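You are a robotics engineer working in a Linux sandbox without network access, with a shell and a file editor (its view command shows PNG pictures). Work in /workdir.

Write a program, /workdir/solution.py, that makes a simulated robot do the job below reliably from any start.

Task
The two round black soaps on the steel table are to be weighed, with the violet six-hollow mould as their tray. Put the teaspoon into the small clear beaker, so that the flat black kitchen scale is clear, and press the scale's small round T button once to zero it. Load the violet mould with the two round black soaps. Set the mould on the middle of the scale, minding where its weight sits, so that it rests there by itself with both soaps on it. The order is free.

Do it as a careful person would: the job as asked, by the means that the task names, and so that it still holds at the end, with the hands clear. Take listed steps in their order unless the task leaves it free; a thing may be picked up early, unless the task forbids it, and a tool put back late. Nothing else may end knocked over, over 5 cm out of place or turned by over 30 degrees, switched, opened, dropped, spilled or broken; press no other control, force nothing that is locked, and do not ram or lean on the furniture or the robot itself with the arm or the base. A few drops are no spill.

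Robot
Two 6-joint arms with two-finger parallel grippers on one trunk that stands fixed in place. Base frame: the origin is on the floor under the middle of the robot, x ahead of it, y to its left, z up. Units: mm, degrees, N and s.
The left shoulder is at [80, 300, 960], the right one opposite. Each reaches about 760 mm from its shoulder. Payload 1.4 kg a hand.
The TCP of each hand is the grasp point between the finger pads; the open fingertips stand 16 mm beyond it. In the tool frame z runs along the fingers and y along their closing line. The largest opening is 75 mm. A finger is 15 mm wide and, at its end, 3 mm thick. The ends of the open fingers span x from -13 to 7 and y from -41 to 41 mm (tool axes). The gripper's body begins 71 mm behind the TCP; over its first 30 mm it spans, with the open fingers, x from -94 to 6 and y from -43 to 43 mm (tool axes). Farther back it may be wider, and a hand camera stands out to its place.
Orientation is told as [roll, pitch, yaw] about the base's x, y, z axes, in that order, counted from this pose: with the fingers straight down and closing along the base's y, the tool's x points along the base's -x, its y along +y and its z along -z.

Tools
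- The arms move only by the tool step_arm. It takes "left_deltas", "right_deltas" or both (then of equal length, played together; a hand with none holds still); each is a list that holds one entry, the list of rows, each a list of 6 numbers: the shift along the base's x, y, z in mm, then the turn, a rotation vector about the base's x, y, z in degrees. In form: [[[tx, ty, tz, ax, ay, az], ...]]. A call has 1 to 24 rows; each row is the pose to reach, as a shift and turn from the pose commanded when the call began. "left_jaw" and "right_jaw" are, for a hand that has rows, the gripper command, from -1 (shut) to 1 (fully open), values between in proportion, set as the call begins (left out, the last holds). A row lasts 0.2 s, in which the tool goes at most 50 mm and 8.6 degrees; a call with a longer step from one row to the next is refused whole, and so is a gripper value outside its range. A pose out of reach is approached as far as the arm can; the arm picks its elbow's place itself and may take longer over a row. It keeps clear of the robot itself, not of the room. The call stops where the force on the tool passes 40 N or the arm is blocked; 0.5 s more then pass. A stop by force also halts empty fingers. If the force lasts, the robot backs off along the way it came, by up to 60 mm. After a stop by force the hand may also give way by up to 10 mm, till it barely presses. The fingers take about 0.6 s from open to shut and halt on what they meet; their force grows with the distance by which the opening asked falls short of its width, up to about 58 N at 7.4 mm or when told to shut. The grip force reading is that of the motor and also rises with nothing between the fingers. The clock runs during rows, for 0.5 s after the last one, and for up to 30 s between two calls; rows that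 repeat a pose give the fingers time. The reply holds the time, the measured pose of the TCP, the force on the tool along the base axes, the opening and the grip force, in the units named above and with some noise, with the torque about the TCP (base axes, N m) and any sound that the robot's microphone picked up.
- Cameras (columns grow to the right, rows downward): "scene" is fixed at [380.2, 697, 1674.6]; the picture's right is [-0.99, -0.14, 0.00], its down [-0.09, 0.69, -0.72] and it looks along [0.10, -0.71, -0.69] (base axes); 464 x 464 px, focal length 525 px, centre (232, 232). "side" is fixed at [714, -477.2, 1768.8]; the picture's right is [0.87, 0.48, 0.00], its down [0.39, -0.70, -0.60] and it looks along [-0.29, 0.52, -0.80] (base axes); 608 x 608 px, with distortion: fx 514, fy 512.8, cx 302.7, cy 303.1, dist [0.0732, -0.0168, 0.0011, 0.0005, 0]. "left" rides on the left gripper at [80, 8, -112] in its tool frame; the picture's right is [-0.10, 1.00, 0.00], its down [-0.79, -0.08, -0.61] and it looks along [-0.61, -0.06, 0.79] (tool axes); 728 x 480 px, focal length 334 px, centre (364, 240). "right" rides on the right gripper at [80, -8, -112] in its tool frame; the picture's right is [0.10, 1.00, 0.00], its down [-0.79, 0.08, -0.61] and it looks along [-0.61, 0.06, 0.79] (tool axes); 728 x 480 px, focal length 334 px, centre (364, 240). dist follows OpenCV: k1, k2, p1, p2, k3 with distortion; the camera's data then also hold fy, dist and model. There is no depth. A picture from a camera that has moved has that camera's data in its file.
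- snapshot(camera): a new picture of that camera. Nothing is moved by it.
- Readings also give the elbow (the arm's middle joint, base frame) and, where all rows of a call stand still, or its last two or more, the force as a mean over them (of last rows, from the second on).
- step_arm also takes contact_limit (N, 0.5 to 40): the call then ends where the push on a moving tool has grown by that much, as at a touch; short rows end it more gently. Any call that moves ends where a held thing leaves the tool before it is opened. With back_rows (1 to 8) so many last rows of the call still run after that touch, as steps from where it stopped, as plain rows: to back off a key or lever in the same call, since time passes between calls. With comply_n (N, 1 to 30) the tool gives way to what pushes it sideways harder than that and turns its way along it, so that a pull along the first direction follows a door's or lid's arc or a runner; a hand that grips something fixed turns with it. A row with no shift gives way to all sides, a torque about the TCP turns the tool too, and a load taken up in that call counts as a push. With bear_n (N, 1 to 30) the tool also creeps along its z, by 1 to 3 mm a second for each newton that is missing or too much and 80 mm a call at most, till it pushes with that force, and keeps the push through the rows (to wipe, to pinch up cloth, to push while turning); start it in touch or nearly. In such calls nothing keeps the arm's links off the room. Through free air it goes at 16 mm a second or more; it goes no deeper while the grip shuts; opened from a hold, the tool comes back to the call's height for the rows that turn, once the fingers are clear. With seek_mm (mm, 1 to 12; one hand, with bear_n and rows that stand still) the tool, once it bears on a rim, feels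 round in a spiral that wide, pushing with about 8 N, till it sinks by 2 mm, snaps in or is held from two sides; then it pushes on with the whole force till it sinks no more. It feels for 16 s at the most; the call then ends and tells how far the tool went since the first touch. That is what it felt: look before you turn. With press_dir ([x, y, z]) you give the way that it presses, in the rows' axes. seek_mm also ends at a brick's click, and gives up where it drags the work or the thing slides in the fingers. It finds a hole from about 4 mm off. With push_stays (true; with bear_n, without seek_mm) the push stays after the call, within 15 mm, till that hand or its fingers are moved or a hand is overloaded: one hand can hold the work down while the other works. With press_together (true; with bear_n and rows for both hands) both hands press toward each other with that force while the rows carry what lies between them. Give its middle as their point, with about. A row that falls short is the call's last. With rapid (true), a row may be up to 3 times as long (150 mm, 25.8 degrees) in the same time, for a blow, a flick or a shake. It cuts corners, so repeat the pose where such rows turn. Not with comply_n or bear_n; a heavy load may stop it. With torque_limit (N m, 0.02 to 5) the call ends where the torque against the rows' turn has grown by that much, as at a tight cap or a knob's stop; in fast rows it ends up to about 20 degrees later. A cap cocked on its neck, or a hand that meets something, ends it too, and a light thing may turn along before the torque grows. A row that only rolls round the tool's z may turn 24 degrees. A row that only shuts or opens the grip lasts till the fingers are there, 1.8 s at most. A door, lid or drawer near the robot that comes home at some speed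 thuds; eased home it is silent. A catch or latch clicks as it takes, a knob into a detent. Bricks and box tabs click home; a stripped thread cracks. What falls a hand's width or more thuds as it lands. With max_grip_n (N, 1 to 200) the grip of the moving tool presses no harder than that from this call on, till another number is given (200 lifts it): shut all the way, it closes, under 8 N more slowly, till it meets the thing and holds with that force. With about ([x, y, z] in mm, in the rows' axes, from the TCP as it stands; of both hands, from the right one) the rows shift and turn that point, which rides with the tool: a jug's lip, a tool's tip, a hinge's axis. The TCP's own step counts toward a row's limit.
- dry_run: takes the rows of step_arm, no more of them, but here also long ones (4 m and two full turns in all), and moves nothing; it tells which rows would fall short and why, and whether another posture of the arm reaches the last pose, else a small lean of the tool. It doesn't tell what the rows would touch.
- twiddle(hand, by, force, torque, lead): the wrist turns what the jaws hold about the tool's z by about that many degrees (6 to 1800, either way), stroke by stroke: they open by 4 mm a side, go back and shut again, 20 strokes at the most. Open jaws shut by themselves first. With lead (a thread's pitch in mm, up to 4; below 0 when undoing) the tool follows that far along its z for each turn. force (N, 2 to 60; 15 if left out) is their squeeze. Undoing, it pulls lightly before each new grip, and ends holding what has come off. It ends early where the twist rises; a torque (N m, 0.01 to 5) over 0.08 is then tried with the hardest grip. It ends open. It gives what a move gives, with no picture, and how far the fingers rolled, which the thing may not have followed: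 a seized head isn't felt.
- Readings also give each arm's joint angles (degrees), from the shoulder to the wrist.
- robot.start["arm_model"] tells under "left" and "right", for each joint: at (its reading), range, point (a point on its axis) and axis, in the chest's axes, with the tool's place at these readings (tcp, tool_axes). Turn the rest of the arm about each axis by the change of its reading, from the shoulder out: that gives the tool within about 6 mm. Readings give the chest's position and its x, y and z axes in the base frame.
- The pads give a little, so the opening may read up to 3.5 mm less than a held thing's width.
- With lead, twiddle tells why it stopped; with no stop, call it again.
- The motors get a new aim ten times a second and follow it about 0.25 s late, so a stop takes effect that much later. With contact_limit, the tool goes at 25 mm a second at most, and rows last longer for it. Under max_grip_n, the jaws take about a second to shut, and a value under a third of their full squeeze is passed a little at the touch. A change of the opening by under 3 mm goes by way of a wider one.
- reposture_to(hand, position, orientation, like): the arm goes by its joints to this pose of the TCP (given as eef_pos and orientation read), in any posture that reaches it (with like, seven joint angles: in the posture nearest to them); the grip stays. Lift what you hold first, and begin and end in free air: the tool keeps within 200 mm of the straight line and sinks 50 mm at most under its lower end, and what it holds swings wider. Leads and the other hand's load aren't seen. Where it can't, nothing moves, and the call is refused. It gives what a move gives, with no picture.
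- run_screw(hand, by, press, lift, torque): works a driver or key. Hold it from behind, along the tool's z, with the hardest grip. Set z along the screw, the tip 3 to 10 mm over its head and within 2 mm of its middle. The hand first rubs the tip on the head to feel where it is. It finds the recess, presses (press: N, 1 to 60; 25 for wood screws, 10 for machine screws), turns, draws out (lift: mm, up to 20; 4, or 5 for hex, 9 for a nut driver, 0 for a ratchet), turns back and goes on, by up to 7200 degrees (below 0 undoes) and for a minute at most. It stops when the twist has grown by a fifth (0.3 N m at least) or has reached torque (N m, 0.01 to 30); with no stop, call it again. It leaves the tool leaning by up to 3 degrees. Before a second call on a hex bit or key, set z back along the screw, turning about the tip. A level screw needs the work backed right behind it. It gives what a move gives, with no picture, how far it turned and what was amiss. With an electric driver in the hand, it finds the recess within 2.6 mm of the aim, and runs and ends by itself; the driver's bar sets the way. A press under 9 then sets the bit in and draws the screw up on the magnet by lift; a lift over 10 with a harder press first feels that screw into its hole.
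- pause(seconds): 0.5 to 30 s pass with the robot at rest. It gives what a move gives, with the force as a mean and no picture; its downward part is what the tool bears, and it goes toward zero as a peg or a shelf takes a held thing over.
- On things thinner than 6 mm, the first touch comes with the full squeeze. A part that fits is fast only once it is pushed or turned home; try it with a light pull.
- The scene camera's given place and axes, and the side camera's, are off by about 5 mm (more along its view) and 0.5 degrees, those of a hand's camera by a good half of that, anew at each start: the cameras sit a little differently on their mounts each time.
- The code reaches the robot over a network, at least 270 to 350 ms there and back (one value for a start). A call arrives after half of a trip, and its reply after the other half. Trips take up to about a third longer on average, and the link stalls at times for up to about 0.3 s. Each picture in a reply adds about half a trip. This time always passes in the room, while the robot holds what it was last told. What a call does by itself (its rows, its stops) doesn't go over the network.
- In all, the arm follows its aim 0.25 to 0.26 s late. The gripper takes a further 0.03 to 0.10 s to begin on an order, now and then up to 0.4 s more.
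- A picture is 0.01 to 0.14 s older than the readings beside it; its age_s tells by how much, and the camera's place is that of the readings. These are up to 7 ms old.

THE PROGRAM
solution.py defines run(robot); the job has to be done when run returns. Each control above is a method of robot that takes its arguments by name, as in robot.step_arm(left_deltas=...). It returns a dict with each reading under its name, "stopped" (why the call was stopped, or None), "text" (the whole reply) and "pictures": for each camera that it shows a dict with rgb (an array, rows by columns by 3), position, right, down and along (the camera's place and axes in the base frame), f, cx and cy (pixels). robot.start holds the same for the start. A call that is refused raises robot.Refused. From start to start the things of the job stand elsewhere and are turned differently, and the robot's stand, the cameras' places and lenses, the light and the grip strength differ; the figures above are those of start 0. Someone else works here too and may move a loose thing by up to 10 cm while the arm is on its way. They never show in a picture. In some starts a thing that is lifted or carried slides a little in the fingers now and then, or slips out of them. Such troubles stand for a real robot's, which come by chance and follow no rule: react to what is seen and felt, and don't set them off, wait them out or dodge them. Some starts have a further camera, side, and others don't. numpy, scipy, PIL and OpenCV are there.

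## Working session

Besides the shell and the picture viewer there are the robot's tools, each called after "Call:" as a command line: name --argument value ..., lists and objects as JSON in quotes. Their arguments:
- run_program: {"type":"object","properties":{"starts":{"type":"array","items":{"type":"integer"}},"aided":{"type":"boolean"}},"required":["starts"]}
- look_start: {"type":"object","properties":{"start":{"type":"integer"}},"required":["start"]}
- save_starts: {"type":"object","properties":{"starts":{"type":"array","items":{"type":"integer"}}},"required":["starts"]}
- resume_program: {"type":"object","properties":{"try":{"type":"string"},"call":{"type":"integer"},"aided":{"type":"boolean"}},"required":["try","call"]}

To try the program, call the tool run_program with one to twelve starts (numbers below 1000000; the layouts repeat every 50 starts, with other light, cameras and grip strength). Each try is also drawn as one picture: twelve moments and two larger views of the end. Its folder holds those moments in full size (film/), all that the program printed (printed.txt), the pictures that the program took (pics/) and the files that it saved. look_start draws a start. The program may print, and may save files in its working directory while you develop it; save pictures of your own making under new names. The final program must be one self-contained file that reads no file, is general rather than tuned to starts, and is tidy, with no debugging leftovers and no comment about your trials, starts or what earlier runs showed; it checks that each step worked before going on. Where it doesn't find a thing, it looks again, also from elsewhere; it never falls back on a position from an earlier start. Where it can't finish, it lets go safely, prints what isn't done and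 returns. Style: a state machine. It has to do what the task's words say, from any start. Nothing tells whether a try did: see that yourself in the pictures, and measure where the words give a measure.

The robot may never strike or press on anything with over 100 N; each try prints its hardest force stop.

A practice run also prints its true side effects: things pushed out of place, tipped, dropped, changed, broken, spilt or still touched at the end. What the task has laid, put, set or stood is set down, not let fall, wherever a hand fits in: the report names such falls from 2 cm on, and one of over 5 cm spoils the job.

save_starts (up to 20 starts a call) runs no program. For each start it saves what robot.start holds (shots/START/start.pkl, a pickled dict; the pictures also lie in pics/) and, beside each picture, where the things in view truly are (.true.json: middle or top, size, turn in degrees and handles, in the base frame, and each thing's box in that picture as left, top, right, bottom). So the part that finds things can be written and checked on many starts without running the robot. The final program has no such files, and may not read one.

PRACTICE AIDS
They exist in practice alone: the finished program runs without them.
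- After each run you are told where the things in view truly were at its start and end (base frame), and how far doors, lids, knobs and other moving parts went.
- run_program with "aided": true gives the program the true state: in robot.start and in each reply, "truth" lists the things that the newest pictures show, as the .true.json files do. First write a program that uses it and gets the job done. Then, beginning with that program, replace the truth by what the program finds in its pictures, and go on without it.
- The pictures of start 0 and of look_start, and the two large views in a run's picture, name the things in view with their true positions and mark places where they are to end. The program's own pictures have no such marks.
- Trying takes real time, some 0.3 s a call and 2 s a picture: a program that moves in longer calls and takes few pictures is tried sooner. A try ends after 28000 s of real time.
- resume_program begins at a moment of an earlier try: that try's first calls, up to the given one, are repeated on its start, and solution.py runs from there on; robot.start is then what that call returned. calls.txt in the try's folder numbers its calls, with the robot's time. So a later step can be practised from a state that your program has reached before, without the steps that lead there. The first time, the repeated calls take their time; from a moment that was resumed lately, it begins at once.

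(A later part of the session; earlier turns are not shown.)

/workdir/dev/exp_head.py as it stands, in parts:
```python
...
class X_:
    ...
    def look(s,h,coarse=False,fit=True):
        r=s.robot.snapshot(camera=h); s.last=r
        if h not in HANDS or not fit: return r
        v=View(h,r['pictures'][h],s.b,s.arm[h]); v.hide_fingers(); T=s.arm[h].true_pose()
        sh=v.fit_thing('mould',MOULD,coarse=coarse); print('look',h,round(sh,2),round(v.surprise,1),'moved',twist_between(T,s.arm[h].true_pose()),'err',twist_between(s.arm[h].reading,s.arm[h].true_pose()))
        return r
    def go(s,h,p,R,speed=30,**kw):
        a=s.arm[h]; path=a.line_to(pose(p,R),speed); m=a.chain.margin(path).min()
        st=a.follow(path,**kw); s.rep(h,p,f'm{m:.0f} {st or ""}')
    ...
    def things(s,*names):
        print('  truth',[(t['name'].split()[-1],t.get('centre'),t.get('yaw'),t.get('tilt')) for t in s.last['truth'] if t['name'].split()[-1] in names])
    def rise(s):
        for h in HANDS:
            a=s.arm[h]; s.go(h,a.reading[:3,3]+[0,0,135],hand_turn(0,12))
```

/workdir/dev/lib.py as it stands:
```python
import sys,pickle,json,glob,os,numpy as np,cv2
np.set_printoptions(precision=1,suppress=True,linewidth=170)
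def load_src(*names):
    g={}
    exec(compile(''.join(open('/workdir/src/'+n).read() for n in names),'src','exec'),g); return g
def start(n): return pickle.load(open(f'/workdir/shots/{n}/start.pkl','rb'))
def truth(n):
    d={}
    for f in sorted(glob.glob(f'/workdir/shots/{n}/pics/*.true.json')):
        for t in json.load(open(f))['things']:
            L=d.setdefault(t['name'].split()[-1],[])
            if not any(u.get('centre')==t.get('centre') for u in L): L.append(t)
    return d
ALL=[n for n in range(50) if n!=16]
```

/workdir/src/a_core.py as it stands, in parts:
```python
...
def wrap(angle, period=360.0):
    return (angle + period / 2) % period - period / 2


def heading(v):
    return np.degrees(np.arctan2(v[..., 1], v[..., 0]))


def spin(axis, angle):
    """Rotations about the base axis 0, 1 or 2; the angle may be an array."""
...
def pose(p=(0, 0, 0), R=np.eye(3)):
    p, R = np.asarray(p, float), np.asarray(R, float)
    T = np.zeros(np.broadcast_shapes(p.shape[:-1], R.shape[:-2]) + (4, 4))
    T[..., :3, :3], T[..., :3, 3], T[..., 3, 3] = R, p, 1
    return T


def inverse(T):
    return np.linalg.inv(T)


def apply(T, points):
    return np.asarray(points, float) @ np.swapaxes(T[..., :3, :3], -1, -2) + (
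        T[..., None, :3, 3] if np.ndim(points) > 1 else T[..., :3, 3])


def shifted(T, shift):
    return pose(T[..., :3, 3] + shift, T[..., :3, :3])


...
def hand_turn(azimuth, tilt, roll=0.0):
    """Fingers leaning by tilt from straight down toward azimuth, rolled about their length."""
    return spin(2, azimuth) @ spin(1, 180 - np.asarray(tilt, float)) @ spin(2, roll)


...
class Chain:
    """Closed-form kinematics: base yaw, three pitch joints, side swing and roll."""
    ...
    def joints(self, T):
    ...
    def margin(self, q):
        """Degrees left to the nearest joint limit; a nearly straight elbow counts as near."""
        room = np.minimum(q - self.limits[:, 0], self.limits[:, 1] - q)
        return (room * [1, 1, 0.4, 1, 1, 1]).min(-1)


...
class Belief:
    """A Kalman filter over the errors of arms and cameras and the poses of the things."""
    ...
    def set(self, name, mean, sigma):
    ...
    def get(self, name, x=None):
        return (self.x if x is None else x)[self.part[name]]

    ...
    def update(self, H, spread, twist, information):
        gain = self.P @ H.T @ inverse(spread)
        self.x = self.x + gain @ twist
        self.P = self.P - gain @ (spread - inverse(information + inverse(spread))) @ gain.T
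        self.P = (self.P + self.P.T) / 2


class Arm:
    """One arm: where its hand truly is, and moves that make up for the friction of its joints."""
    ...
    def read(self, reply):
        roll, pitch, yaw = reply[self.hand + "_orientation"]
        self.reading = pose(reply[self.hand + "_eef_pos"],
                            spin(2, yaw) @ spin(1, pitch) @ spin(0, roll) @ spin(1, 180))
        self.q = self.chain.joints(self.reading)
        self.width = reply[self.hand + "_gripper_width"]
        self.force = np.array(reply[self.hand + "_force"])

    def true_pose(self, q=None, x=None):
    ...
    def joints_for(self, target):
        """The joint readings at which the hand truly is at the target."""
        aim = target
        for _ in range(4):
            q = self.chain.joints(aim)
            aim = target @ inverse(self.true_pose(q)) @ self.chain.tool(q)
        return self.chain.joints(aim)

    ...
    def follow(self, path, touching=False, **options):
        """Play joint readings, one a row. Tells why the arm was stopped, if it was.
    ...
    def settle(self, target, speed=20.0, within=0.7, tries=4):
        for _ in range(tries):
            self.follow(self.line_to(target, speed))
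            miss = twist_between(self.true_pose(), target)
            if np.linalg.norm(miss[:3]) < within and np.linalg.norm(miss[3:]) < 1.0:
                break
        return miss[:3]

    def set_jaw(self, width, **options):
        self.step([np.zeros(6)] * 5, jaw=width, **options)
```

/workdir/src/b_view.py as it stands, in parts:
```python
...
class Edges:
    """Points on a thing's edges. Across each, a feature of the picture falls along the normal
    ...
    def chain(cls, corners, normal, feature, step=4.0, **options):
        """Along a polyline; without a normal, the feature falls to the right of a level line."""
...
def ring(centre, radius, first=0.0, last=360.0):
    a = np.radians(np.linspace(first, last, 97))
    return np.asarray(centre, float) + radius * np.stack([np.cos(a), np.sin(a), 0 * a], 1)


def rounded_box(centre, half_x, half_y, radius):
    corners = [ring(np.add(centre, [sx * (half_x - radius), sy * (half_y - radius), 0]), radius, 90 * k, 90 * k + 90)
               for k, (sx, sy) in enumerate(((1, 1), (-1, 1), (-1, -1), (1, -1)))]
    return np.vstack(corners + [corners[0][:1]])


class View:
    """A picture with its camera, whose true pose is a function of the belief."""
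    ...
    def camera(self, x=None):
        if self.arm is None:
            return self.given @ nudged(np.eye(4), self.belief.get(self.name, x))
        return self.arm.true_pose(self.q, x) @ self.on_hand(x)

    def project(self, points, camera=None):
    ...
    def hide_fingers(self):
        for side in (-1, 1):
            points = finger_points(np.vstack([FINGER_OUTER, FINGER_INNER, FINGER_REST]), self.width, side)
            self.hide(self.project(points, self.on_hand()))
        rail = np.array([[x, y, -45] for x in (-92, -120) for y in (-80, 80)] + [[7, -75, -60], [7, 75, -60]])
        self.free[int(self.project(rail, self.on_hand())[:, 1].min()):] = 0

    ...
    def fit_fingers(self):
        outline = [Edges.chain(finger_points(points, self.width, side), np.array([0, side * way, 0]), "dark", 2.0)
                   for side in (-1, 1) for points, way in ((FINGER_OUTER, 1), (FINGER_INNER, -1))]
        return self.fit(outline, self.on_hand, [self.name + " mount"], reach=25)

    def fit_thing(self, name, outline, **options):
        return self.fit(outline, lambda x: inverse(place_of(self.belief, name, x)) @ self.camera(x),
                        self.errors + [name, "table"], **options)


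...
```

```bash
cd /workdir; cat runs/010_start0/printed.txt | cut -c1-220
```

```text
fingers 0.9607843137254902 [-0.1  0.4  4.3  0.   0.1 -0. ]
fingers 0.9509803921568627 [ 0.9  1.9 -2.1 -0.2  0.1  0. ]
2.0 left [ 306.3  297.6 1021.5] [-0.5 -2.2  1.3] F [ 2.   0.4 -1.6] w 75.0 0.0 m14  
4.0 right [ 308.7 -299.2 1020.3] [ 2.  -0.8  0.8] F [ 1.4 -0.3 -1.2] w 75.0 0.0 m15  
6.5 right [ 418.1 -140.1 1050.8] [-1.9 -0.1  0.8] F [-2.9 -2.2 -3.4] w 75.0 0.1 m15  
look right 0.96 0.8 moved [ 0.3 -0.1  4.1  0.3 -0.5 -2.1] err [-1.3 -0.8  1.  -0.1  0.3 -2.1]
     aim-q [ 0.2   0.8  -1.34  0.85  0.3  -0.26] tau [-0.35  0.88  1.5   0.97  0.09 -0.01] droop [ 0. -0. -0. -0.  0.  0.] trim [ 0.08  0.25 -0.92  0.49  0.02  0.  ] tilt 22.9
9.9 right [ 594.  -277.8  988.3] [0.  2.4 3.3] F [-7.4  0.3 -2.6] w 75.0 0.0 m18  
     aim-q [-0.45  0.93 -0.89 -0.22 -0.58 -0.37] tau [ 0.29  1.14  2.36  1.9  -0.08  0.08] droop [ 0. -0. -0. -0.  0. -0.] trim [-0.27  0.38 -0.92  0.14 -0.3  -0.11] tilt 38.2
look right 0.99 3.1 moved [-0.4  2.3  1.1 -0.   0.1  0.1] err [-3.1  1.9  0.5  0.6  0.8 -1.9]
[0.4 0.2 0.7]
14.9 right [ 594.9 -279.7  922.4] [0.9 0.5 0.4] F [ 2.1 -0.8  2.5] w 75.0 0.0 m23  
     aim-q [-0.11  0.6   0.71 -0.81  0.06  0.13] tau [-0.37 -1.3  -1.37 -0.66  0.08 -0.12] droop [ 0. -0. -0. -0. -0. -0.] trim [-0.22  0.4   0.29 -0.45 -0.2  -0.11] tilt 37.8
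17.5 right [ 594.8 -280.4  920.7]  F [-0.7  0.6  1.8] w 63.1 28.5  
19.3 right [ 593.7 -280.6  960.2] [-0.3 -0.4 -7.8] F [ 0.1  1.  -2.1] w 63.1 28.2 m20  
    soap aim-q [-0.08 -0.77 -1.51  0.36 -0.24 -0.23] tau [ 0.54  1.04  0.69  0.16 -0.16  0.04] droop [ 0.   -0.33 -0.24 -0.59 -0.   -0.  ] trim [-0.22  0.11 -0.86  0.6  -0.2  -0.11] tilt 37.6
22.2 right [526.  -41.4 969.9] [-0.7  1.9  1.9] F [-2.9 -2.4 -1.7] w 63.1 28.3 m21  
    soap aim-q [-0.29  0.64 -1.73  0.66 -0.02 -0.08] tau [-0.31  0.78  1.34  0.93  0.07 -0.07] droop [ 0.   -0.33 -0.24 -0.61  0.   -0.  ] trim [-0.22  0.42 -1.07  0.9  -0.2  -0.11] tilt 38.4
[-0.4  0.  -0.1]
    soap aim-q [-0.3   0.36  0.08 -0.85 -0.23 -0.23] tau [ 0.45 -0.53  0.09  0.37 -0.13  0.09] droop [ 0.   -0.33 -0.24 -0.6  -0.   -0.  ] trim [-0.22  0.42 -0.1   0.11 -0.22 -0.23] tilt 37.8
26.6 right [525.1 -44.7 951.5] [-1.6 -1.4  0.5] F [6.7 4.1 4.1] w 63.1 28.5 m21  
29.1 right [524.8 -44.  951.5]  F [-0.8 -0.8 -0.7] w 75.0 0.0  
30.6 right [517.9 -45.2 996.8] [ 1.2 -1.9 -3.2] F [6.8 3.6 2.1] w 75.0 0.0 m19  
     aim-q [ 0.21 -0.58 -0.33  0.25  0.14  0.19] tau [-0.06 -0.74 -2.15 -1.85 -0.02 -0.01] droop [ 0. -0. -0. -0.  0. -0.] trim [ 0.03 -0.03 -0.1   0.11 -0.14 -0.07] tilt 37.5
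33.5 right [ 473.  -280.1  983.5] [-1.   0.2 -1.5] F [3.8 0.4 0.8] w 75.0 0.0 m21  
     aim-q [-0.07 -0.76  0.33  0.18 -0.11 -0.14] tau [ 0.02 -0.25 -1.17 -0.97  0.03  0.06] droop [ 0. -0. -0. -0. -0.  0.] trim [ 0.03 -0.21 -0.09  0.11 -0.14 -0.07] tilt 27.6
look right 0.71 1.2 moved [ 0.1  0.3  0.1  0.  -0.1  0.1] err [-2.4  1.4  1.   0.2  0.4 -1.9]
[ 1.3  0.3 -0.2]
38.5 right [ 472.7 -279.9  918.9] [-1.3  0.4 -3.1] F [ 0.6 -0.3  2.1] w 75.0 0.1 m30  
     aim-q [-0.05  0.62  0.37 -0.46 -0.01  0.22] tau [-0.14 -0.82 -0.8  -0.25  0.03 -0.  ] droop [ 0. -0. -0. -0. -0. -0.] trim [ 0.03  0.36  0.14 -0.1   0.24  0.1 ] tilt 27.5
41.0 right [ 472.5 -279.9  918.4]  F [-1.6 -0.5  2.2] w 63.2 28.4  
42.9 right [ 473.5 -280.1  963.1] [-0.5  0.2 -4.9] F [ 0.5  0.6 -2.5] w 63.2 28.4 m30  
    soap aim-q [-0.13 -0.86 -0.93  0.19 -0.09 -0.02] tau [ 0.23  0.94  0.63  0.01 -0.09  0.03] droop [ 0.   -0.26 -0.21 -0.38 -0.01 -0.  ] trim [ 0.03 -0.05 -0.3   0.22  0.2   0.1 ] tilt 27.5
45.1 right [ 528.7 -120.2  970.3] [2.4 1.3 2.3] F [-4.8 -3.2 -3.1] w 63.2 28.4 m18  
    soap aim-q [ 0.11 -0.19  0.1  -0.07 -0.22 -0.13] tau [-0.66  1.41  2.13  1.5   0.23 -0.04] droop [ 0.   -0.31 -0.21 -0.4   0.   -0.  ] trim [ 0.03 -0.05 -0.11  0.22  0.06  0.1 ] tilt 28.4
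[ 0.8 -0.7  0.1]
    soap aim-q [ 0.08 -1.09 -0.93  0.25 -0.39 -0.2 ] tau [-0.2   0.5  -0.07 -0.38  0.07 -0.02] droop [ 0.   -0.31 -0.21 -0.39 -0.   -0.  ] trim [ 0.03 -0.35 -0.3   0.28 -0.11  0.06] tilt 28.0
49.5 right [ 524.2 -122.5  949.9] [-2.2 -0.9 -1.1] F [6.2 1.8 1. ] w 63.1 28.5 m19  
52.2 right [ 524.1 -122.5  949.5]  F [ 0.2  0.2 -0.1] w 75.1 0.0  
53.7 right [ 514.9 -121.2 1001.3] [-1.4  0.4  1.3] F [-1.4 -0.8 -2.3] w 75.1 0.0 m16  
     aim-q [ 0.07 -0.89 -0.38  0.08 -0.    0.11] tau [-0.05  0.95  0.95  0.48 -0.03 -0.05] droop [ 0. -0. -0. -0.  0. -0.] trim [ 0.03 -0.35 -0.3   0.28 -0.11  0.06] tilt 27.8
56.0 right [ 442.  -119.9 1001.2] [-1.5 -0.4  1.2] F [ 3.2  0.8 -0.3] w 56.0 0.1 m21  
look right 0.63 1.2 moved [ 0.5  0.4  0.4 -0.1 -0.1  0. ] err [-2.  -0.7 -0.6  0.6  0.3 -1.6]
[0.4 0.3 1. ]
     aim-q [-0.11  0.22 -0.29  0.24  0.26 -0.13] tau [ 0.24 -0.37 -0.79 -0.48 -0.16  0.03] droop [ 0. -0. -0. -0.  0. -0.] trim [-0.02 -0.24  0.13 -0.12 -0.02 -0.09] tilt 50.0
63.0 right [ 473.6 -119.6  925.2] [ 0.1 -0.1  0.2] F [-1.2  0.2  1.9] w 56.0 0.1 m24  
     aim-q [-0.26  0.25  0.74 -0.74 -0.5  -0.41] tau [ 0.23 -0.74 -0.38 -0.04  0.01  0.05] droop [ 0. -0. -0. -0.  0. -0.] trim [-0.08 -0.24  0.32 -0.38 -0.22 -0.15] tilt 50.0
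65.3 right [ 475.9 -119.4  927.2]  F [1.6 0.5 3. ] w 19.0 58.0  
  truth [('soap', [530.0, -119.0, 943.0], -71.0, 0), ('mould', [519.0, -79.0, 915.0], 1.0, 0), ('soap', [526.0, -40.0, 943.0], -62.0, 0)]
68.5 right [ 476.4 -119.5  989.8] [ 2.9  0.  -0.2] F [ 0.8  0.5 -5.2] w 19.0 58.4 m25  
    mould aim-q [ 0.13 -1.85 -1.53 -2.17  0.5   0.8 ] tau [ 0.07  2.37  1.92  0.66 -0.19 -0.04] droop [ 0.   -1.07 -0.98 -3.58  0.41  0.53] trim [-0.05 -0.24 -0.14  1.   -0.22  0.02] tilt 50.6
  truth [('soap', [531.0, -120.0, 1004.0], -71.0, 0), ('mould', [520.0, -80.0, 977.0], 1.0, 0), ('soap', [526.0, -41.0, 1004.0], -62.0, 0)]
70.4 right [ 473.4 -119.9  991.7] [-0.1 -0.4  1.7] F [ 0.1 -1.5 -4.7] w 19.0 57.8 m28  
    mould aim-q [ 0.23 -1.68 -1.37 -2.4   0.71  1.04] tau [-0.59  2.12  2.1   0.91  0.05 -0.14] droop [ 0.   -1.06 -0.98 -3.53  0.43  0.52] trim [ 0.05 -0.24 -0.14  1.   -0.01  0.26] tilt 50.0
  truth [('soap', [529.0, -120.0, 1005.0], -71.0, 0), ('mould', [517.0, -81.0, 978.0], 1.0, 0), ('soap', [524.0, -42.0, 1005.0], -62.0, 0)]
72.3 right [ 473.5 -119.4  990.2] [0.  0.1 0.2] F [-3.9 -3.2 -3.9] w 19.0 57.9 m28  
    mould aim-q [ 0.3  -0.75 -0.6  -3.02  0.86  0.63] tau [-0.59  1.59  2.73  1.57  0.21 -0.23] droop [ 0.   -1.06 -0.98 -3.53  0.44  0.52] trim [ 0.12 -0.23 -0.05  0.86  0.13  0.26] tilt 49.9
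  truth [('soap', [528.0, -121.0, 1004.0], -72.0, 0), ('mould', [517.0, -81.0, 977.0], 1.0, 0), ('soap', [524.0, -42.0, 1005.0], -62.0, 0)]
74.5 right [ 472.9 -119.5 1010.5] [-0.6  0.   0.5] F [ 1.7 -0.7 -5.3] w 19.0 57.6 m29  
    mould aim-q [ 0.29 -1.68 -1.54 -2.36  0.86  0.2 ] tau [-0.57  2.45  1.95  0.64  0.   -0.1 ] droop [ 0.   -1.06 -0.98 -3.53  0.44  0.52] trim [ 0.12 -0.23 -0.14  0.86  0.14 -0.06] tilt 50.0
  truth [('soap', [528.0, -120.0, 1024.0], -72.0, 0), ('mould', [517.0, -80.0, 997.0], 1.0, 0), ('soap', [524.0, -41.0, 1024.0], -62.0, 0)]
76.4 right [ 473.1 -119.5 1010.9] [-0.4  0.   0.9] F [-2.3 -2.5 -3.9] w 19.0 58.7 m30  
    mould aim-q [ 0.21 -0.59 -1.59 -2.73  0.73  0.07] tau [-0.6   1.63  2.33  1.29  0.13 -0.16] droop [ 0.   -1.06 -0.98 -3.53  0.45  0.52] trim [ 0.12 -0.08 -0.19  0.86  0.14 -0.19] tilt 50.1
  truth [('soap', [528.0, -120.0, 1025.0], -72.0, 0), ('mould', [517.0, -80.0, 998.0], 1.0, 0), ('soap', [524.0, -41.0, 1025.0], -62.0, 0)]
78.8 right [ 471.9 -118.8  982.5] [-1.6  0.7  2.5] F [3.  0.7 0. ] w 19.0 57.7 m28  
    mould aim-q [-0.14 -0.47 -0.18 -4.01  0.16  0.27] tau [-0.25  0.32 -0.44 -0.31  0.05 -0.09] droop [ 0.   -1.06 -0.97 -3.5   0.46  0.52] trim [ 0.04  0.05  0.37 -0.13  0.   -0.19] tilt 49.9
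  truth [('soap', [527.0, -119.0, 996.0], -71.0, 1), ('mould', [516.0, -80.0, 969.0], 1.0, 1), ('soap', [522.0, -40.0, 995.0], -62.0, 1)]
80.6 right [ 473.3 -119.4  979.9] [-0.2  0.1 -0.1] F [-0.3  1.1 -0.5] w 19.0 57.5 m28  
    mould aim-q [-0.18 -0.43 -0.26 -3.95  0.16  0.77] tau [ 0.47  0.48  0.38  0.27 -0.12 -0.08] droop [ 0.   -1.06 -0.97 -3.52  0.44  0.52] trim [-0.    0.08  0.37 -0.13 -0.01 -0.01] tilt 50.0
  truth [('soap', [527.0, -118.0, 994.0], -71.0, 0), ('mould', [516.0, -78.0, 967.0], 1.0, 0), ('soap', [522.0, -39.0, 993.0], -62.0, 0)]
85.5 right [564.8  94.8 992. ] [2.3 0.2 2. ] F [2.7 1.9 0.1] w 19.0 58.2 m3  
    mould aim-q [ 0.32 -1.27  0.01 -3.47 -0.16  0.4 ] tau [-0.1   0.19 -0.22 -0.48  0.03 -0.06] droop [ 0.   -1.46 -0.97 -3.7  -0.01  0.53] trim [ 0.14  0.08  0.56 -0.13 -0.01 -0.01] tilt 50.5
  truth [('soap', [615.0, 116.0, 1003.0], -47.0, 1), ('mould', [588.0, 147.0, 976.0], 26.0, 1), ('soap', [578.0, 186.0, 1003.0], -37.0, 1)]
87.9 right [561.4  93.3 981.1] [-1.1 -1.2 -8.9] F [ 4.7  4.2 -2.4] w 19.0 58.0 m2  
    mould aim-q [ 0.32 -1.97 -1.36 -3.3   0.12  0.53] tau [ 0.29  1.84  0.46 -0.62 -0.17 -0.04] droop [ 0.   -1.46 -0.96 -3.6  -0.    0.51] trim [ 0.14  0.04  0.03  0.01 -0.01 -0.01] tilt 48.9
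  truth [('mould', [584.0, 146.0, 963.0], 26.0, 2)]
89.9 right [562.3  95.9 968.5] [-0.2  1.4 -6.5] F [ 8.3  5.9 -1.3] w 19.1 58.3 m5  
    mould aim-q [ 0.2  -2.67 -0.4  -3.96 -0.3   0.3 ] tau [-0.31  1.14 -0.6  -1.47 -0.04 -0.03] droop [ 0.   -1.46 -0.98 -3.64 -0.01  0.52] trim [ 0.14 -0.66  0.17  0.01 -0.01 -0.01] tilt 49.5
  truth [('mould', [585.0, 148.0, 951.0], 26.0, 1)]
91.8 right [562.2  94.8 966.8] [-0.4  0.2  1.8] F [13.2 11.7  0.8] w 19.1 58.4 m8  
    mould aim-q [-0.02 -1.74 -2.05 -2.76 -0.07  0.57] tau [ 0.66 -0.04 -2.57 -3.08 -0.29  0.05] droop [ 0.   -1.46 -1.   -3.7  -0.02  0.53] trim [ 0.14 -0.66 -0.64  0.55 -0.01 -0.01] tilt 50.5
  truth [('mould', [584.0, 148.0, 950.0], 26.0, 0)]
94.5 right [564.8  96.2 960.5] [ 2.3  1.6 15.5] F [-4.  -3.6 -4.7] w 19.1 58.1 m9  
  truth [('mould', [588.0, 150.0, 947.0], 26.0, 2)]
96.9 right [561.7  94.1 960. ] [-0.8 -0.5 15. ] F [-5.5 -4.4 -1.3] w 19.1 58.0 m11  
  truth [('mould', [585.0, 148.0, 947.0], 26.0, 1)]
100.3 right [561.9  93.9 960.3]  F [ 0.9 -0.2  0.4] w 55.9 0.1  
101.8 right [ 551.7   91.1 1005.3] [-0.8  1.5  5.3] F [4.  2.3 1.5] w 55.9 0.1 m6  
  truth [('soap', [603.0, 114.0, 974.0], -46.0, 9), ('mould', [582.0, 148.0, 945.0], 26.0, 9), ('soap', [566.0, 184.0, 972.0], -37.0, 9)]
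104.8 left [ 401.4  202.7 1049.3] [ 1.4  2.7 -0.7] F [-2.8  0.9 -3.3] w 75.0 0.0 m15  
```

```bash
cd /workdir; cat > dev/f2.py <<'E'
from lib import *
globals().update(load_src('a_core.py','b_view.py'))
HOLLOWS=[(x,y) for x in(-40.5,40.5) for y in(-79,0,79)]
MOULD=[Edges.chain(rounded_box([0,0,30],86,125.5,12),None,'violet',5)]+[Edges.chain(ring([x,y,30],33)[::-1],None,'violet',5) for x,y in HOLLOWS]
class R: start=start(0)
b=Belief(); a=Arm(R,b,'left'); b.set('table',900,[.01]); b.set('mould',[520,-80,0,0],[.01]*4)
View('left',R.start['pictures']['left'],b,a).fit_fingers()
L=pickle.load(open('/workdir/runs/005_start0/log.pkl','rb')); V=[]
for cam,rep,rd in L:
    if cam!='left': continue
    a.read(rd); v=View('left',rep['pictures']['left'],b,a); v.hide_fingers(); print(v.fit_thing('mould',MOULD,coarse=True)); V.append((v,v.camera()))
S=pose([582,136,918],spin(2,50)); ims=[]
for v,c in V[1:]:
    xs=np.arange(-80,80,.25); zs=np.arange(25,-15,-.25); X_,Z_=np.meshgrid(xs,zs)
    px=v.project(apply(S,np.c_[X_.ravel(),0*X_.ravel(),Z_.ravel()]),c).reshape(*X_.shape,2).astype(np.float32)
    im=cv2.remap(v.rgb,px[...,0],px[...,1],cv2.INTER_CUBIC)
    for z in (0,5,10,15): im[int((25-z)*4),::4]=(255,0,0)
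    for x in range(-70,71,10): im[::4,int((x+80)*4)]=(0,255,0) if x else (255,255,0)
    px=v.project(apply(S,np.c_[X_.ravel(),Z_.ravel()-5,0*X_.ravel()+8]),c).reshape(*X_.shape,2).astype(np.float32)
    im2=cv2.remap(v.rgb,px[...,0],px[...,1],cv2.INTER_CUBIC)
    for z in (-5,0,5,10,15): im2[int((25-z)*4),::4]=(255,0,0)
    ims.append(np.hstack([im,im2])); print(apply(inverse(S),c[:3,3]))
cv2.imwrite('m.png',np.clip(np.vstack(ims),0,255)[...,::-1].astype(np.uint8))
E
cd dev; python f2.py
```

```text
1.0
0.9940476190476191
1.0
1.0
0.9786324786324786
[-70.  250.8 214.9]
[-24.5 156.4 154.9]
[ 82.6 203.8 221.7]
[-92.8 156.8 134.6]
```

View /workdir/dev/m.png

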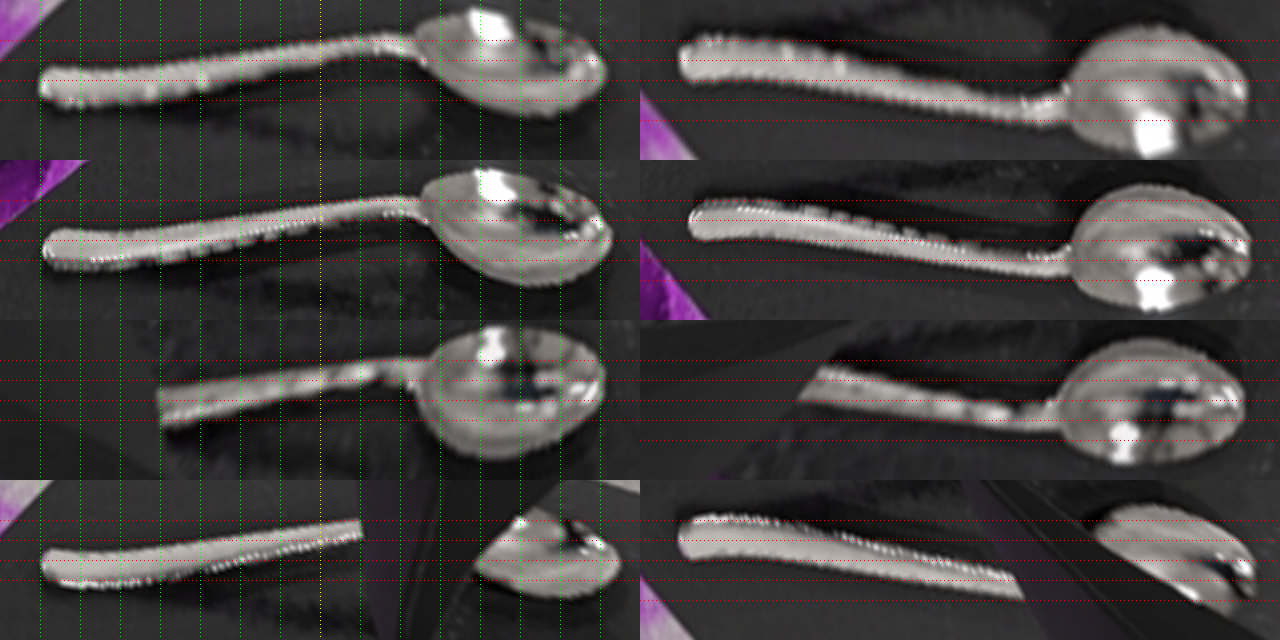

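```bash
cd /workdir; cat > src/c_room.py <<'E'


# ---------------------------------------------------------------- keeping clear

#         half length, half width, corner radius, height
SIZES = {"scale": (110, 85, 20, 18), "mould": (86, 125.5, 12, 30), "beaker": (37, 37, 37, 95),
         "soap": (32.5, 32.5, 32.5, 24), "spoon": (70, 14, 14, 14), "button": (8, 8, 8, 21),
         "filled beaker": (58, 58, 58, 135)}


def gap_to(size, points):
    """Signed distance from points, in a thing's frame, to the upright prism that holds the thing."""
    half_x, half_y, radius, height = size
    dx, dy = np.abs(points[..., 0]) - half_x + radius, np.abs(points[..., 1]) - half_y + radius
    aside = np.hypot(np.maximum(dx, 0), np.maximum(dy, 0)) + np.minimum(np.maximum(dx, dy), 0) - radius
    above = points[..., 2] - height
    return np.hypot(np.maximum(aside, 0), np.maximum(above, 0)) + np.minimum(np.maximum(aside, above), 0)


def beads(first, last, count):
    """A row of balls, each given as x, y, z, radius."""
    return np.linspace(first, last, count)


def fingertip_balls(width):
    return np.array([[x, side * (width / 2 + 1.5), z, 1.5] for side in (-1, 1)
                     for x, z in ((5.5, 14.5), (-5, 14.5), (5.5, 2), (-15, 2))])


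def hand_balls(width):
    """The hand behind its fingertips, with its camera and wrist."""
    half = width / 2
    side = np.vstack([beads([4, half + 3, -10, 3], [-2, half + 13, -52, 10], 4),
                      beads([-21, half + 3, -10, 3], [-30, half + 5, -22, 4], 2),
                      beads([-45, half + 6, -34, 6], [-84, half + 8, -56, 10], 3),
                      beads([-14, 28, -78, 22], [-74, 28, -78, 22], 3)])
    return np.vstack([side, side * [1, -1, 1, 1], beads([-44, 0, -115, 45], [-44, 0, -175, 48], 2),
                      beads([25, 0, -102, 9], [62, 0, -112, 9], 3), beads([88, -6, -118, 15], [88, 6, -118, 15], 2)])


class Room:
    """The table and the things on it, each a (frame, size)."""

    def __init__(self, table, solids):
        self.table, self.solids = table, [(inverse(frame), size) for frame, size in solids]

    def gap(self, T, balls, table=True):
        """Least distance to anything from balls that ride on the poses T."""
        points = apply(T, balls[:, :3])
        least = points[..., 2] - self.table if table else np.full(points.shape[:-1], 999.0)
        for into, size in self.solids:
            least = np.minimum(least, gap_to(size, points @ into[:3, :3].T + into[:3, 3]))
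        return (least - balls[:, 3]).min(-1)


def combinations(*choices):
    return [column.ravel() for column in np.meshgrid(*choices, indexing="ij")]
E
cat > dev/f3.py <<'E'
from lib import *
globals().update(load_src('a_core.py','c_room.py'))
ch=Chain(start(0),'left')
def grips(along,gmax):
    flip,pitch,lean=combinations([0,180],np.arange(-20,56,5),np.arange(-gmax,gmax+1,5))
    R=spin(0,lean)@hand_turn(flip,pitch)
    low=(fingertip_balls(9)[:,:3]@np.swapaxes(R,1,2))[...,2].min(1)-1.5
    tip=R@[0,0,16.0]
    return pose(np.c_[along-tip[:,0],-tip[:,1],-low],R),flip,pitch,lean
def drops(B):
    az,lean,roll=combinations(np.arange(0,360,45),[0,10,20],np.arange(0,360,15))
    R=spin(2,az)@spin(1,90-lean)@spin(0,roll)   # x axis points down, toward az
    tip=B+np.c_[np.cos(np.radians(az))*lean*.6,np.sin(np.radians(az))*lean*.6,0*az+12]
    return pose(tip-R@[70,0,8.],R),az,lean,roll
for n in ALL:
    t=truth(n); sp=t['teaspoon'][0]; sc=t['scale'][0]['centre']; B=np.r_[t['beaker'][0]['centre'][:2],900.]
    room=Room(900,[(pose([*sc[:2],900]),SIZES['scale']),(pose([sc[0]-50,sc[1]-230,900]),SIZES['mould']),(pose(B),SIZES['beaker'])])
    S=pose([*sp['centre'][:2],918],spin(2,sp['yaw']))
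    G,flip,pitch,lean=grips(-38,10)
    D,az,ln,roll=drops(B)
    T=D[None]@G[:,None]; up=shifted(T,-D[None,:,:3,0]*95)
    m=np.minimum(ch.margin(ch.joints(T)),ch.margin(ch.joints(up)))
    ok=m>3; g=np.full(m.shape,-9.); g[ok]=room.gap(T[ok],np.vstack([hand_balls(22),fingertip_balls(22)]))
    can=((m>3)&(g>4)).any(1)
    P=S@G; pm=np.minimum(ch.margin(ch.joints(P)),ch.margin(ch.joints(shifted(P,[0,0,25])))); pg=room.gap(P,hand_balls(25))
    pick=(pm>3)&(pg>4)
    rel=wrap(sp['yaw']-heading(S[:3,3]-ch.base))
    f=lambda k:(lambda v:f'{v.min()}..{v.max()}' if len(v) else '-')(pitch[k])
    G2,f2,p2,l2=grips(-8,30); P=S@G2; pk=(ch.margin(ch.joints(P))>3)&(room.gap(P,hand_balls(25))>4)
    print(n,'r',int(np.hypot(*(S[:2,3]-ch.base[:2]))),'rel',int(rel),'rb',int(np.hypot(*(B[:2]-ch.base[:2]))),'| insert B',f(can&(flip==0)&(lean==0)),'A',f(can&(flip==180)&(lean==0)),'| direct',(can&pick).sum(), np.abs(lean[can&pick]).min() if (can&pick).any() else '-','| any grip lean',np.abs(l2[pk]).min() if pk.any() else None)
E
cd dev; time python f3.py
```

```text
0 r 547 rel 67 rb 515 | insert B 15..55 A -20..20 | direct 10 5 | any grip lean 5
1 r 593 rel -137 rb 419 | insert B 15..55 A -20..20 | direct 0 - | any grip lean 0
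2 r 587 rel 136 rb 396 | insert B 15..55 A -20..20 | direct 0 - | any grip lean 0
3 r 535 rel -151 rb 414 | insert B 15..55 A -20..20 | direct 0 - | any grip lean 0
4 r 596 rel 34 rb 455 | insert B 15..55 A -20..20 | direct 23 0 | any grip lean 0
5 r 507 rel -14 rb 431 | insert B 15..55 A -20..20 | direct 45 0 | any grip lean 0
6 r 604 rel 176 rb 421 | insert B 15..55 A -20..20 | direct 0 - | any grip lean 0
7 r 610 rel -35 rb 466 | insert B 15..55 A -20..20 | direct 19 0 | any grip lean 0
8 r 615 rel 19 rb 516 | insert B 15..55 A -20..20 | direct 24 0 | any grip lean 0
9 r 473 rel -137 rb 525 | insert B 15..55 A -20..20 | direct 6 0 | any grip lean 0
10 r 582 rel -146 rb 554 | insert B 15..55 A -20..20 | direct 0 - | any grip lean 0
11 r 568 rel 15 rb 495 | insert B 20..55 A -20..20 | direct 34 0 | any grip lean 0
12 r 485 rel -76 rb 499 | insert B 15..55 A -20..20 | direct 26 5 | any grip lean 0
13 r 489 rel -117 rb 458 | insert B 15..55 A -20..20 | direct 4 5 | any grip lean 0
14 r 479 rel -40 rb 592 | insert B 25..55 A -20..20 | direct 39 0 | any grip lean 0
15 r 497 rel -30 rb 535 | insert B 20..55 A -20..20 | direct 43 0 | any grip lean 0
17 r 528 rel -67 rb 465 | insert B 15..55 A -20..20 | direct 2 10 | any grip lean 5
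18 r 519 rel 114 rb 547 | insert B 20..55 A -20..20 | direct 0 - | any grip lean 0
19 r 576 rel -140 rb 447 | insert B 15..55 A -20..20 | direct 0 - | any grip lean 0
20 r 541 rel 3 rb 518 | insert B 20..55 A -20..20 | direct 40 0 | any grip lean 0
21 r 579 rel 27 rb 506 | insert B 15..55 A -20..20 | direct 30 0 | any grip lean 0
22 r 467 rel -8 rb 478 | insert B 15..55 A -20..20 | direct 43 0 | any grip lean 0
23 r 632 rel -123 rb 628 | insert B 25..45 A -20..20 | direct 0 - | any grip lean 20
24 r 496 rel -26 rb 546 | insert B 15..55 A -20..20 | direct 42 0 | any grip lean 0
25 r 563 rel 82 rb 552 | insert B 20..55 A -20..20 | direct 0 - | any grip lean 20
26 r 669 rel 69 rb 620 | insert B 25..35 A -20..20 | direct 0 - | any grip lean None
27 r 594 rel 136 rb 451 | insert B 15..55 A -20..20 | direct 0 - | any grip lean 20
28 r 545 rel -176 rb 548 | insert B 20..55 A -20..20 | direct 0 - | any grip lean 0
29 r 502 rel 82 rb 428 | insert B 15..55 A -20..20 | direct 14 10 | any grip lean 5
30 r 566 rel 116 rb 468 | insert B 15..55 A -20..20 | direct 0 - | any grip lean 0
31 r 540 rel -147 rb 469 | insert B 20..55 A -20..20 | direct 0 - | any grip lean 0
32 r 538 rel -142 rb 591 | insert B 20..55 A -20..20 | direct 0 - | any grip lean 0
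33 r 606 rel 162 rb 474 | insert B 15..55 A -20..20 | direct 0 - | any grip lean 0
34 r 539 rel -79 rb 405 | insert B 15..55 A -20..20 | direct 0 - | any grip lean 10
35 r 500 rel 20 rb 373 | insert B 15..55 A -20..20 | direct 45 0 | any grip lean 0
36 r 521 rel 175 rb 379 | insert B 15..55 A -20..20 | direct 0 - | any grip lean 0
37 r 576 rel -174 rb 572 | insert B 20..55 A -20..20 | direct 0 - | any grip lean 0
38 r 536 rel -89 rb 431 | insert B 15..55 A -20..20 | direct 0 - | any grip lean 15
39 r 588 rel 0 rb 464 | insert B 15..55 A -20..20 | direct 30 0 | any grip lean 0
40 r 482 rel 12 rb 471 | insert B 15..55 A -20..20 | direct 45 0 | any grip lean 0
41 r 599 rel -67 rb 505 | insert B 20..55 A -20..20 | direct 0 - | any grip lean 15
42 r 565 rel -61 rb 587 | insert B 20..55 A -20..20 | direct 13 0 | any grip lean 0
43 r 640 rel 22 rb 572 | insert B 20..55 A -20..20 | direct 18 0 | any grip lean 0
44 r 570 rel -117 rb 545 | insert B 20..55 A -20..20 | direct 0 - | any grip lean 5
45 r 646 rel -37 rb 556 | insert B 20..55 A -20..20 | direct 4 5 | any grip lean 0
46 r 572 rel -7 rb 604 | insert B 25..55 A -20..20 | direct 31 0 | any grip lean 0
47 r 540 rel 6 rb 549 | insert B 20..55 A -20..20 | direct 40 0 | any grip lean 0
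48 r 503 rel 35 rb 400 | insert B 15..55 A -20..20 | direct 42 0 | any grip lean 0
49 r 601 rel -80 rb 536 | insert B 15..55 A -20..20 | direct 0 - | any grip lean 25
real	0m5.027s
user	0m4.778s
sys	0m0.404s
```

```bash
cd /workdir; cat > dev/mk.sh <<'E'
#!/bin/bash
cat src/a_core.py src/b_view.py src/c_room.py dev/exp_head.py $1 > solution.py
E
cat > dev/e4.py <<'E'
def grip(along,flip,pitch,lean,w):
    R=spin(0,lean)@hand_turn(flip,pitch); low=(fingertip_balls(w)[:,:3]@R.T)[:,2].min()-1.5; tip=R@[0,0,12.0]
    return pose([along-tip[0],-tip[1],-low],R)
def joint_move(a,T,speed=35):
    q=a.joints_for(T); n=int(max(np.linalg.norm(T[:3,3]-a.reading[:3,3])/speed,np.abs(q-a.q).max()/4))+2
    return a.follow(np.linspace(a.q,q,n+1)[1:])
def run(robot):
    s=X_(robot); s.rise(); h='left'; a=s.arm[h]
    sc=np.array(s.truth['scale'][0]['centre'])*[1,1,0]; B=np.r_[s.truth['beaker'][0]['centre'][:2],900.]
    s.go(h,[420,180,1050],hand_turn(-40,18)); s.look(h,True)
    def spoon():
        t=[t for t in s.last['truth'] if t['name']=='teaspoon'][0]; return pose([*t['centre'][:2],918],spin(2,t['yaw']))
    S=spoon()
    tests=[(-8,0,15,30,0),(-25,0,15,20,0),(-8,0,20,15,30),(-40,0,30,10,0)]
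    for k,(along,flip,pitch,lean,delta) in enumerate(tests):
        w=22 if not delta else 36
        S2=S@pose([along,0,0],spin(2,delta))@pose([-along,0,0]); P=S2@grip(along,flip,pitch,lean,w); print('test',along,flip,pitch,lean,delta,'margin',a.chain.margin(a.chain.joints(P)))
        a.set_jaw(w); joint_move(a,shifted(P,[0,0,50])); s.look(h)
        print(a.settle(shifted(P,[0,0,8]),within=1.2))
        for d in (2,5): s.go(h,P[:3,3]-[0,0,d],P[:3,:3],touching=True,speed=5)
        s.look(h,fit=False); s.things('teaspoon','scale')
        a.set_jaw(0,max_grip_n=30); s.rep(h,P[:3,3]); s.look(h,fit=False); s.things('teaspoon')
        P=S2@grip(along,flip,pitch,lean,9)
        s.go(h,P[:3,3]+[0,0,30],P[:3,:3],speed=10); s.look(h,fit=False); s.things('teaspoon'); print('   in hand',apply(inverse(a.true_pose()),[t for t in s.last['truth'] if t['name']=='teaspoon'][0]['centre']), 'planned',apply(inverse(grip(along,flip,pitch,lean,9)),[0,0,7]))
        if k==len(tests)-1: break
        s.go(h,P[:3,3]+[0,0,2],P[:3,:3],speed=8,touching=True); a.set_jaw(22); s.go(h,P[:3,3]+[0,0,60],P[:3,:3]); s.look(h); s.things('teaspoon'); S=spoon()
    G=grip(along,flip,pitch,lean,9)
    az,lean,roll=combinations(np.arange(0,360,45),[0,10,20],np.arange(0,360,15))
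    R=spin(2,az)@spin(1,90-lean)@spin(0,roll); tip=B+np.c_[np.cos(np.radians(az))*lean*.6,np.sin(np.radians(az))*lean*.6,0*az+12]
    D=pose(tip-R@[70,0,8.],R); T=D@G; up=shifted(T,-D[:,:3,0]*105)
    room=Room(900,[(pose(B),SIZES['beaker'])]); ch=a.chain
    m=np.minimum(ch.margin(ch.joints(T)),ch.margin(ch.joints(up))); g=room.gap(T,np.vstack([hand_balls(22),fingertip_balls(22)]))
    i=np.argmax(np.minimum(m,12)+np.minimum(g,12)*(g>4)-lean*.1); print('drop',az[i],lean[i],roll[i],m[i],g[i],T[i,:3,3],ch.joints(T[i]))
    s.go(h,a.true_pose()[:3,3]*[1,1,0]+[-60,30,1130],hand_turn(-20,35)); joint_move(a,up[i]); print(a.settle(up[i],within=2)); s.look(h,fit=False); s.look('side'); s.things('teaspoon')
    s.go(h,T[i,:3,3],T[i,:3,:3],speed=12); s.look(h,fit=False); s.look('side'); s.things('teaspoon','beaker')
    a.set_jaw(30); s.rep(h); s.look(h,fit=False); s.look('side'); s.things('teaspoon','beaker')
    s.go(h,T[i,:3,3]-T[i,:3,2]*50+[0,0,30],T[i,:3,:3],speed=12); s.look(h,fit=False); s.things('teaspoon','beaker')
    joint_move(a,pose([380,200,1100],hand_turn(-10,20))); a.set_jaw(75); s.look(h); s.look('scene'); s.things('teaspoon','beaker')
    b=sc+[-86,-55,921]; R=hand_turn(-30,20); joint_move(a,pose(b+[-40,20,90],R)); s.look(h); a.set_jaw(0)
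    c=b-R@[0,0,16]; print(a.settle(pose(c+[0,0,10],R),within=1.2)); s.look(h,fit=False)
    for d in (0,3,6,9,12,16): s.go(h,c-[0,0,d],R,touching=True,speed=5); s.look(h,fit=False); print([t.get('now') for t in s.last['truth'] if 'button' in t['name']])
    print(a.reply['text'])
    s.go(h,c+[0,0,40],R); print(a.reply['text']); a.set_jaw(75); s.go(h,c+[-40,20,90],R); s.look(h)
E
dev/mk.sh dev/e4.py
```

```text
(no output)
```

Call:
run_program --starts '[12]' --aided true

```text
start 12: the program ran to its end; ended at 165 s after 112 calls; force stops 0; side effects: none; picture: runs/011_start12/film.png
truly, at the start (base frame, mm): teaspoon middle [517.0, 135.0, 925.0], turned -96.0 degrees; lab beaker middle [553.0, 381.0, 947.0], turned 151.0 degrees; kitchen scale tare button middle [484.0, 45.0, 919.0], slid to -0.0 (shut 0.0, open 2.0); round charcoal soap middle [480.0, -330.0, 912.0], turned -90.0 degrees; left violet soap mould middle [520.0, -130.0, 915.0], turned 0.0 degrees; round charcoal soap middle [600.0, -330.0, 912.0], turned -90.0 degrees; kitchen scale pan top [588.0, 100.0, 918.0], turned -90.0 degrees; kitchen scale middle [570.0, 100.0, 909.0], turned -90.0 degrees
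truly, at the end (base frame, mm): teaspoon middle [551.0, 361.0, 971.0], turned 58.0 degrees; lab beaker middle [553.0, 381.0, 947.0], turned 151.0 degrees; kitchen scale tare button middle [484.0, 45.0, 919.0], slid to -0.0 (shut 0.0, open 2.0); round charcoal soap middle [480.0, -330.0, 912.0], turned -90.0 degrees; left violet soap mould middle [520.0, -130.0, 915.0], turned 0.0 degrees; round charcoal soap middle [600.0, -330.0, 912.0], turned -90.0 degrees; kitchen scale pan top [588.0, 100.0, 918.0], turned -90.0 degrees; kitchen scale middle [570.0, 100.0, 909.0], turned -90.0 degrees
truly, parts that move: kitchen scale tare button slides from 0 (shut) to 2 (open) mm: -0 at the start, -0 to 2 on the way, -0 at the end
], 58.0, 82), ('beaker', [553.0, 381.0, 947.0], 151.0, 0)]
look left 1.0 5.6 moved [-0.7  0.7 -0.7  0.3 -0.   0.1] err [-0.1  9.7 -6.1  1.   2.9  0.4]
[-0.6 -0.1  0.7]
148.2 left [480.5  47.1 938.3] [ 1.3 -0.7  2.3] F [ 5.1 -3.6  1.2] w 0.2 30.4 m16  
[-0.0]
150.1 left [480.8  46.8 938. ] [ 1.6 -1.   4.9] F [ 5.6 -3.7  1.8] w 0.2 30.8 m17  ['heard: click']
[-0.0]
152.0 left [481.1  47.1 936.3] [ 1.8 -0.6  6.2] F [ 3.5 -2.1  2.7] w 0.2 30.5 m17  ['heard: click']
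[1.1]
153.9 left [480.7  46.8 934.5] [ 1.4 -0.9  7.5] F [-3.7  1.6  1.8] w 0.2 30.7 m17  
[2.0]
156.0 left [480.7  46.8 934.4] [ 1.4 -1.  10.4] F [-0.6  0.5  2.6] w 0.2 30.9 m18  
[2.0]
158.2 left [480.8  46.9 934.3] [ 1.5 -0.8 14.2] F [ 4.1 -2.9  8.4] w 0.2 30.9 m18  
[2.0]
t: 158.2
left_eef_pos: [481.0, 36.6, 941.0]
left_orientation: [0.4, -24.6, -30.5]
left_force: [4.1, -2.9, 8.4]
left_ft_torque: [0.06, 0.16, 0.02]
left_gripper_width: 0.2
left_grasp_force: 30.9
left_joint angles: [32.3, 38.5, 0.0, 62.7, 54.2, 91.2, 1.6]
left_elbow: [216.2, 200.8, 1164.7]
right_eef_pos: [308.0, -298.9, 1023.8]
right_orientation: [-0.1, -13.4, -0.1]
right_force: [0.9, 0.0, 0.5]
right_ft_torque: [0.02, -0.02, -0.01]
right_gripper_width: 74.9
right_grasp_force: 0.1
right_joint angles: [0.3, -7.1, 0.0, 100.4, 73.3, 90.2, 0.3]
right_elbow: [44.4, -298.9, 1221.1]
left joints allow a turn about the tool's z of: [120.0, -120.0]
chest position: [-0.1, -0.1, 959.9]
chest axes: [[1.0, 0.0, 0.0001], [0.0, 1.0, 0.0], [-0.0001, 0.0, 1.0]]
160.1 left [479.6  47.5 979.7] [ 0.4 -0.3  3.6] F [-7.6  3.8 -3.3] w 0.2 30.8 m12  
t: 160.1
left_eef_pos: [479.6, 37.5, 986.1]
left_orientation: [0.5, -23.6, -30.6]
left_force: [-7.6, 3.8, -3.3]
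left_ft_torque: [-0.02, -0.04, 0.04]
left_gripper_width: 0.2
left_grasp_force: 30.8
left_joint angles: [32.3, 41.7, 0.0, 46.6, 68.0, 91.2, 1.6]
left_elbow: [223.7, 194.0, 1158.2]
right_eef_pos: [308.0, -298.9, 1023.8]
right_orientation: [-0.1, -13.4, -0.1]
right_force: [0.1, 0.0, 0.0]
right_ft_torque: [0.01, 0.01, -0.01]
right_gripper_width: 74.9
right_grasp_force: 0.1
right_joint angles: [0.3, -7.1, 0.0, 100.4, 73.3, 90.2, 0.3]
right_elbow: [44.4, -298.9, 1221.1]
left joints allow a turn about the tool's z of: [120.0, -120.0]
chest position: [-0.0, -0.1, 959.9]
chest axes: [[1.0, 0.0, 0.0], [0.0, 1.0, 0.0], [0.0, 0.0, 1.0]]
163.9 left [ 439.9   70.9 1024.6] [ 0.7  3.1 -1.5] F [ 4.3 -2.4  3.4] w 74.9 0.1 m12  
look left 1.0 1.7 moved [-0.7  0.1 -0.4  0.1  0.   0. ] err [-0.7  9.3 -6.1  1.   2.9  0.3]
```

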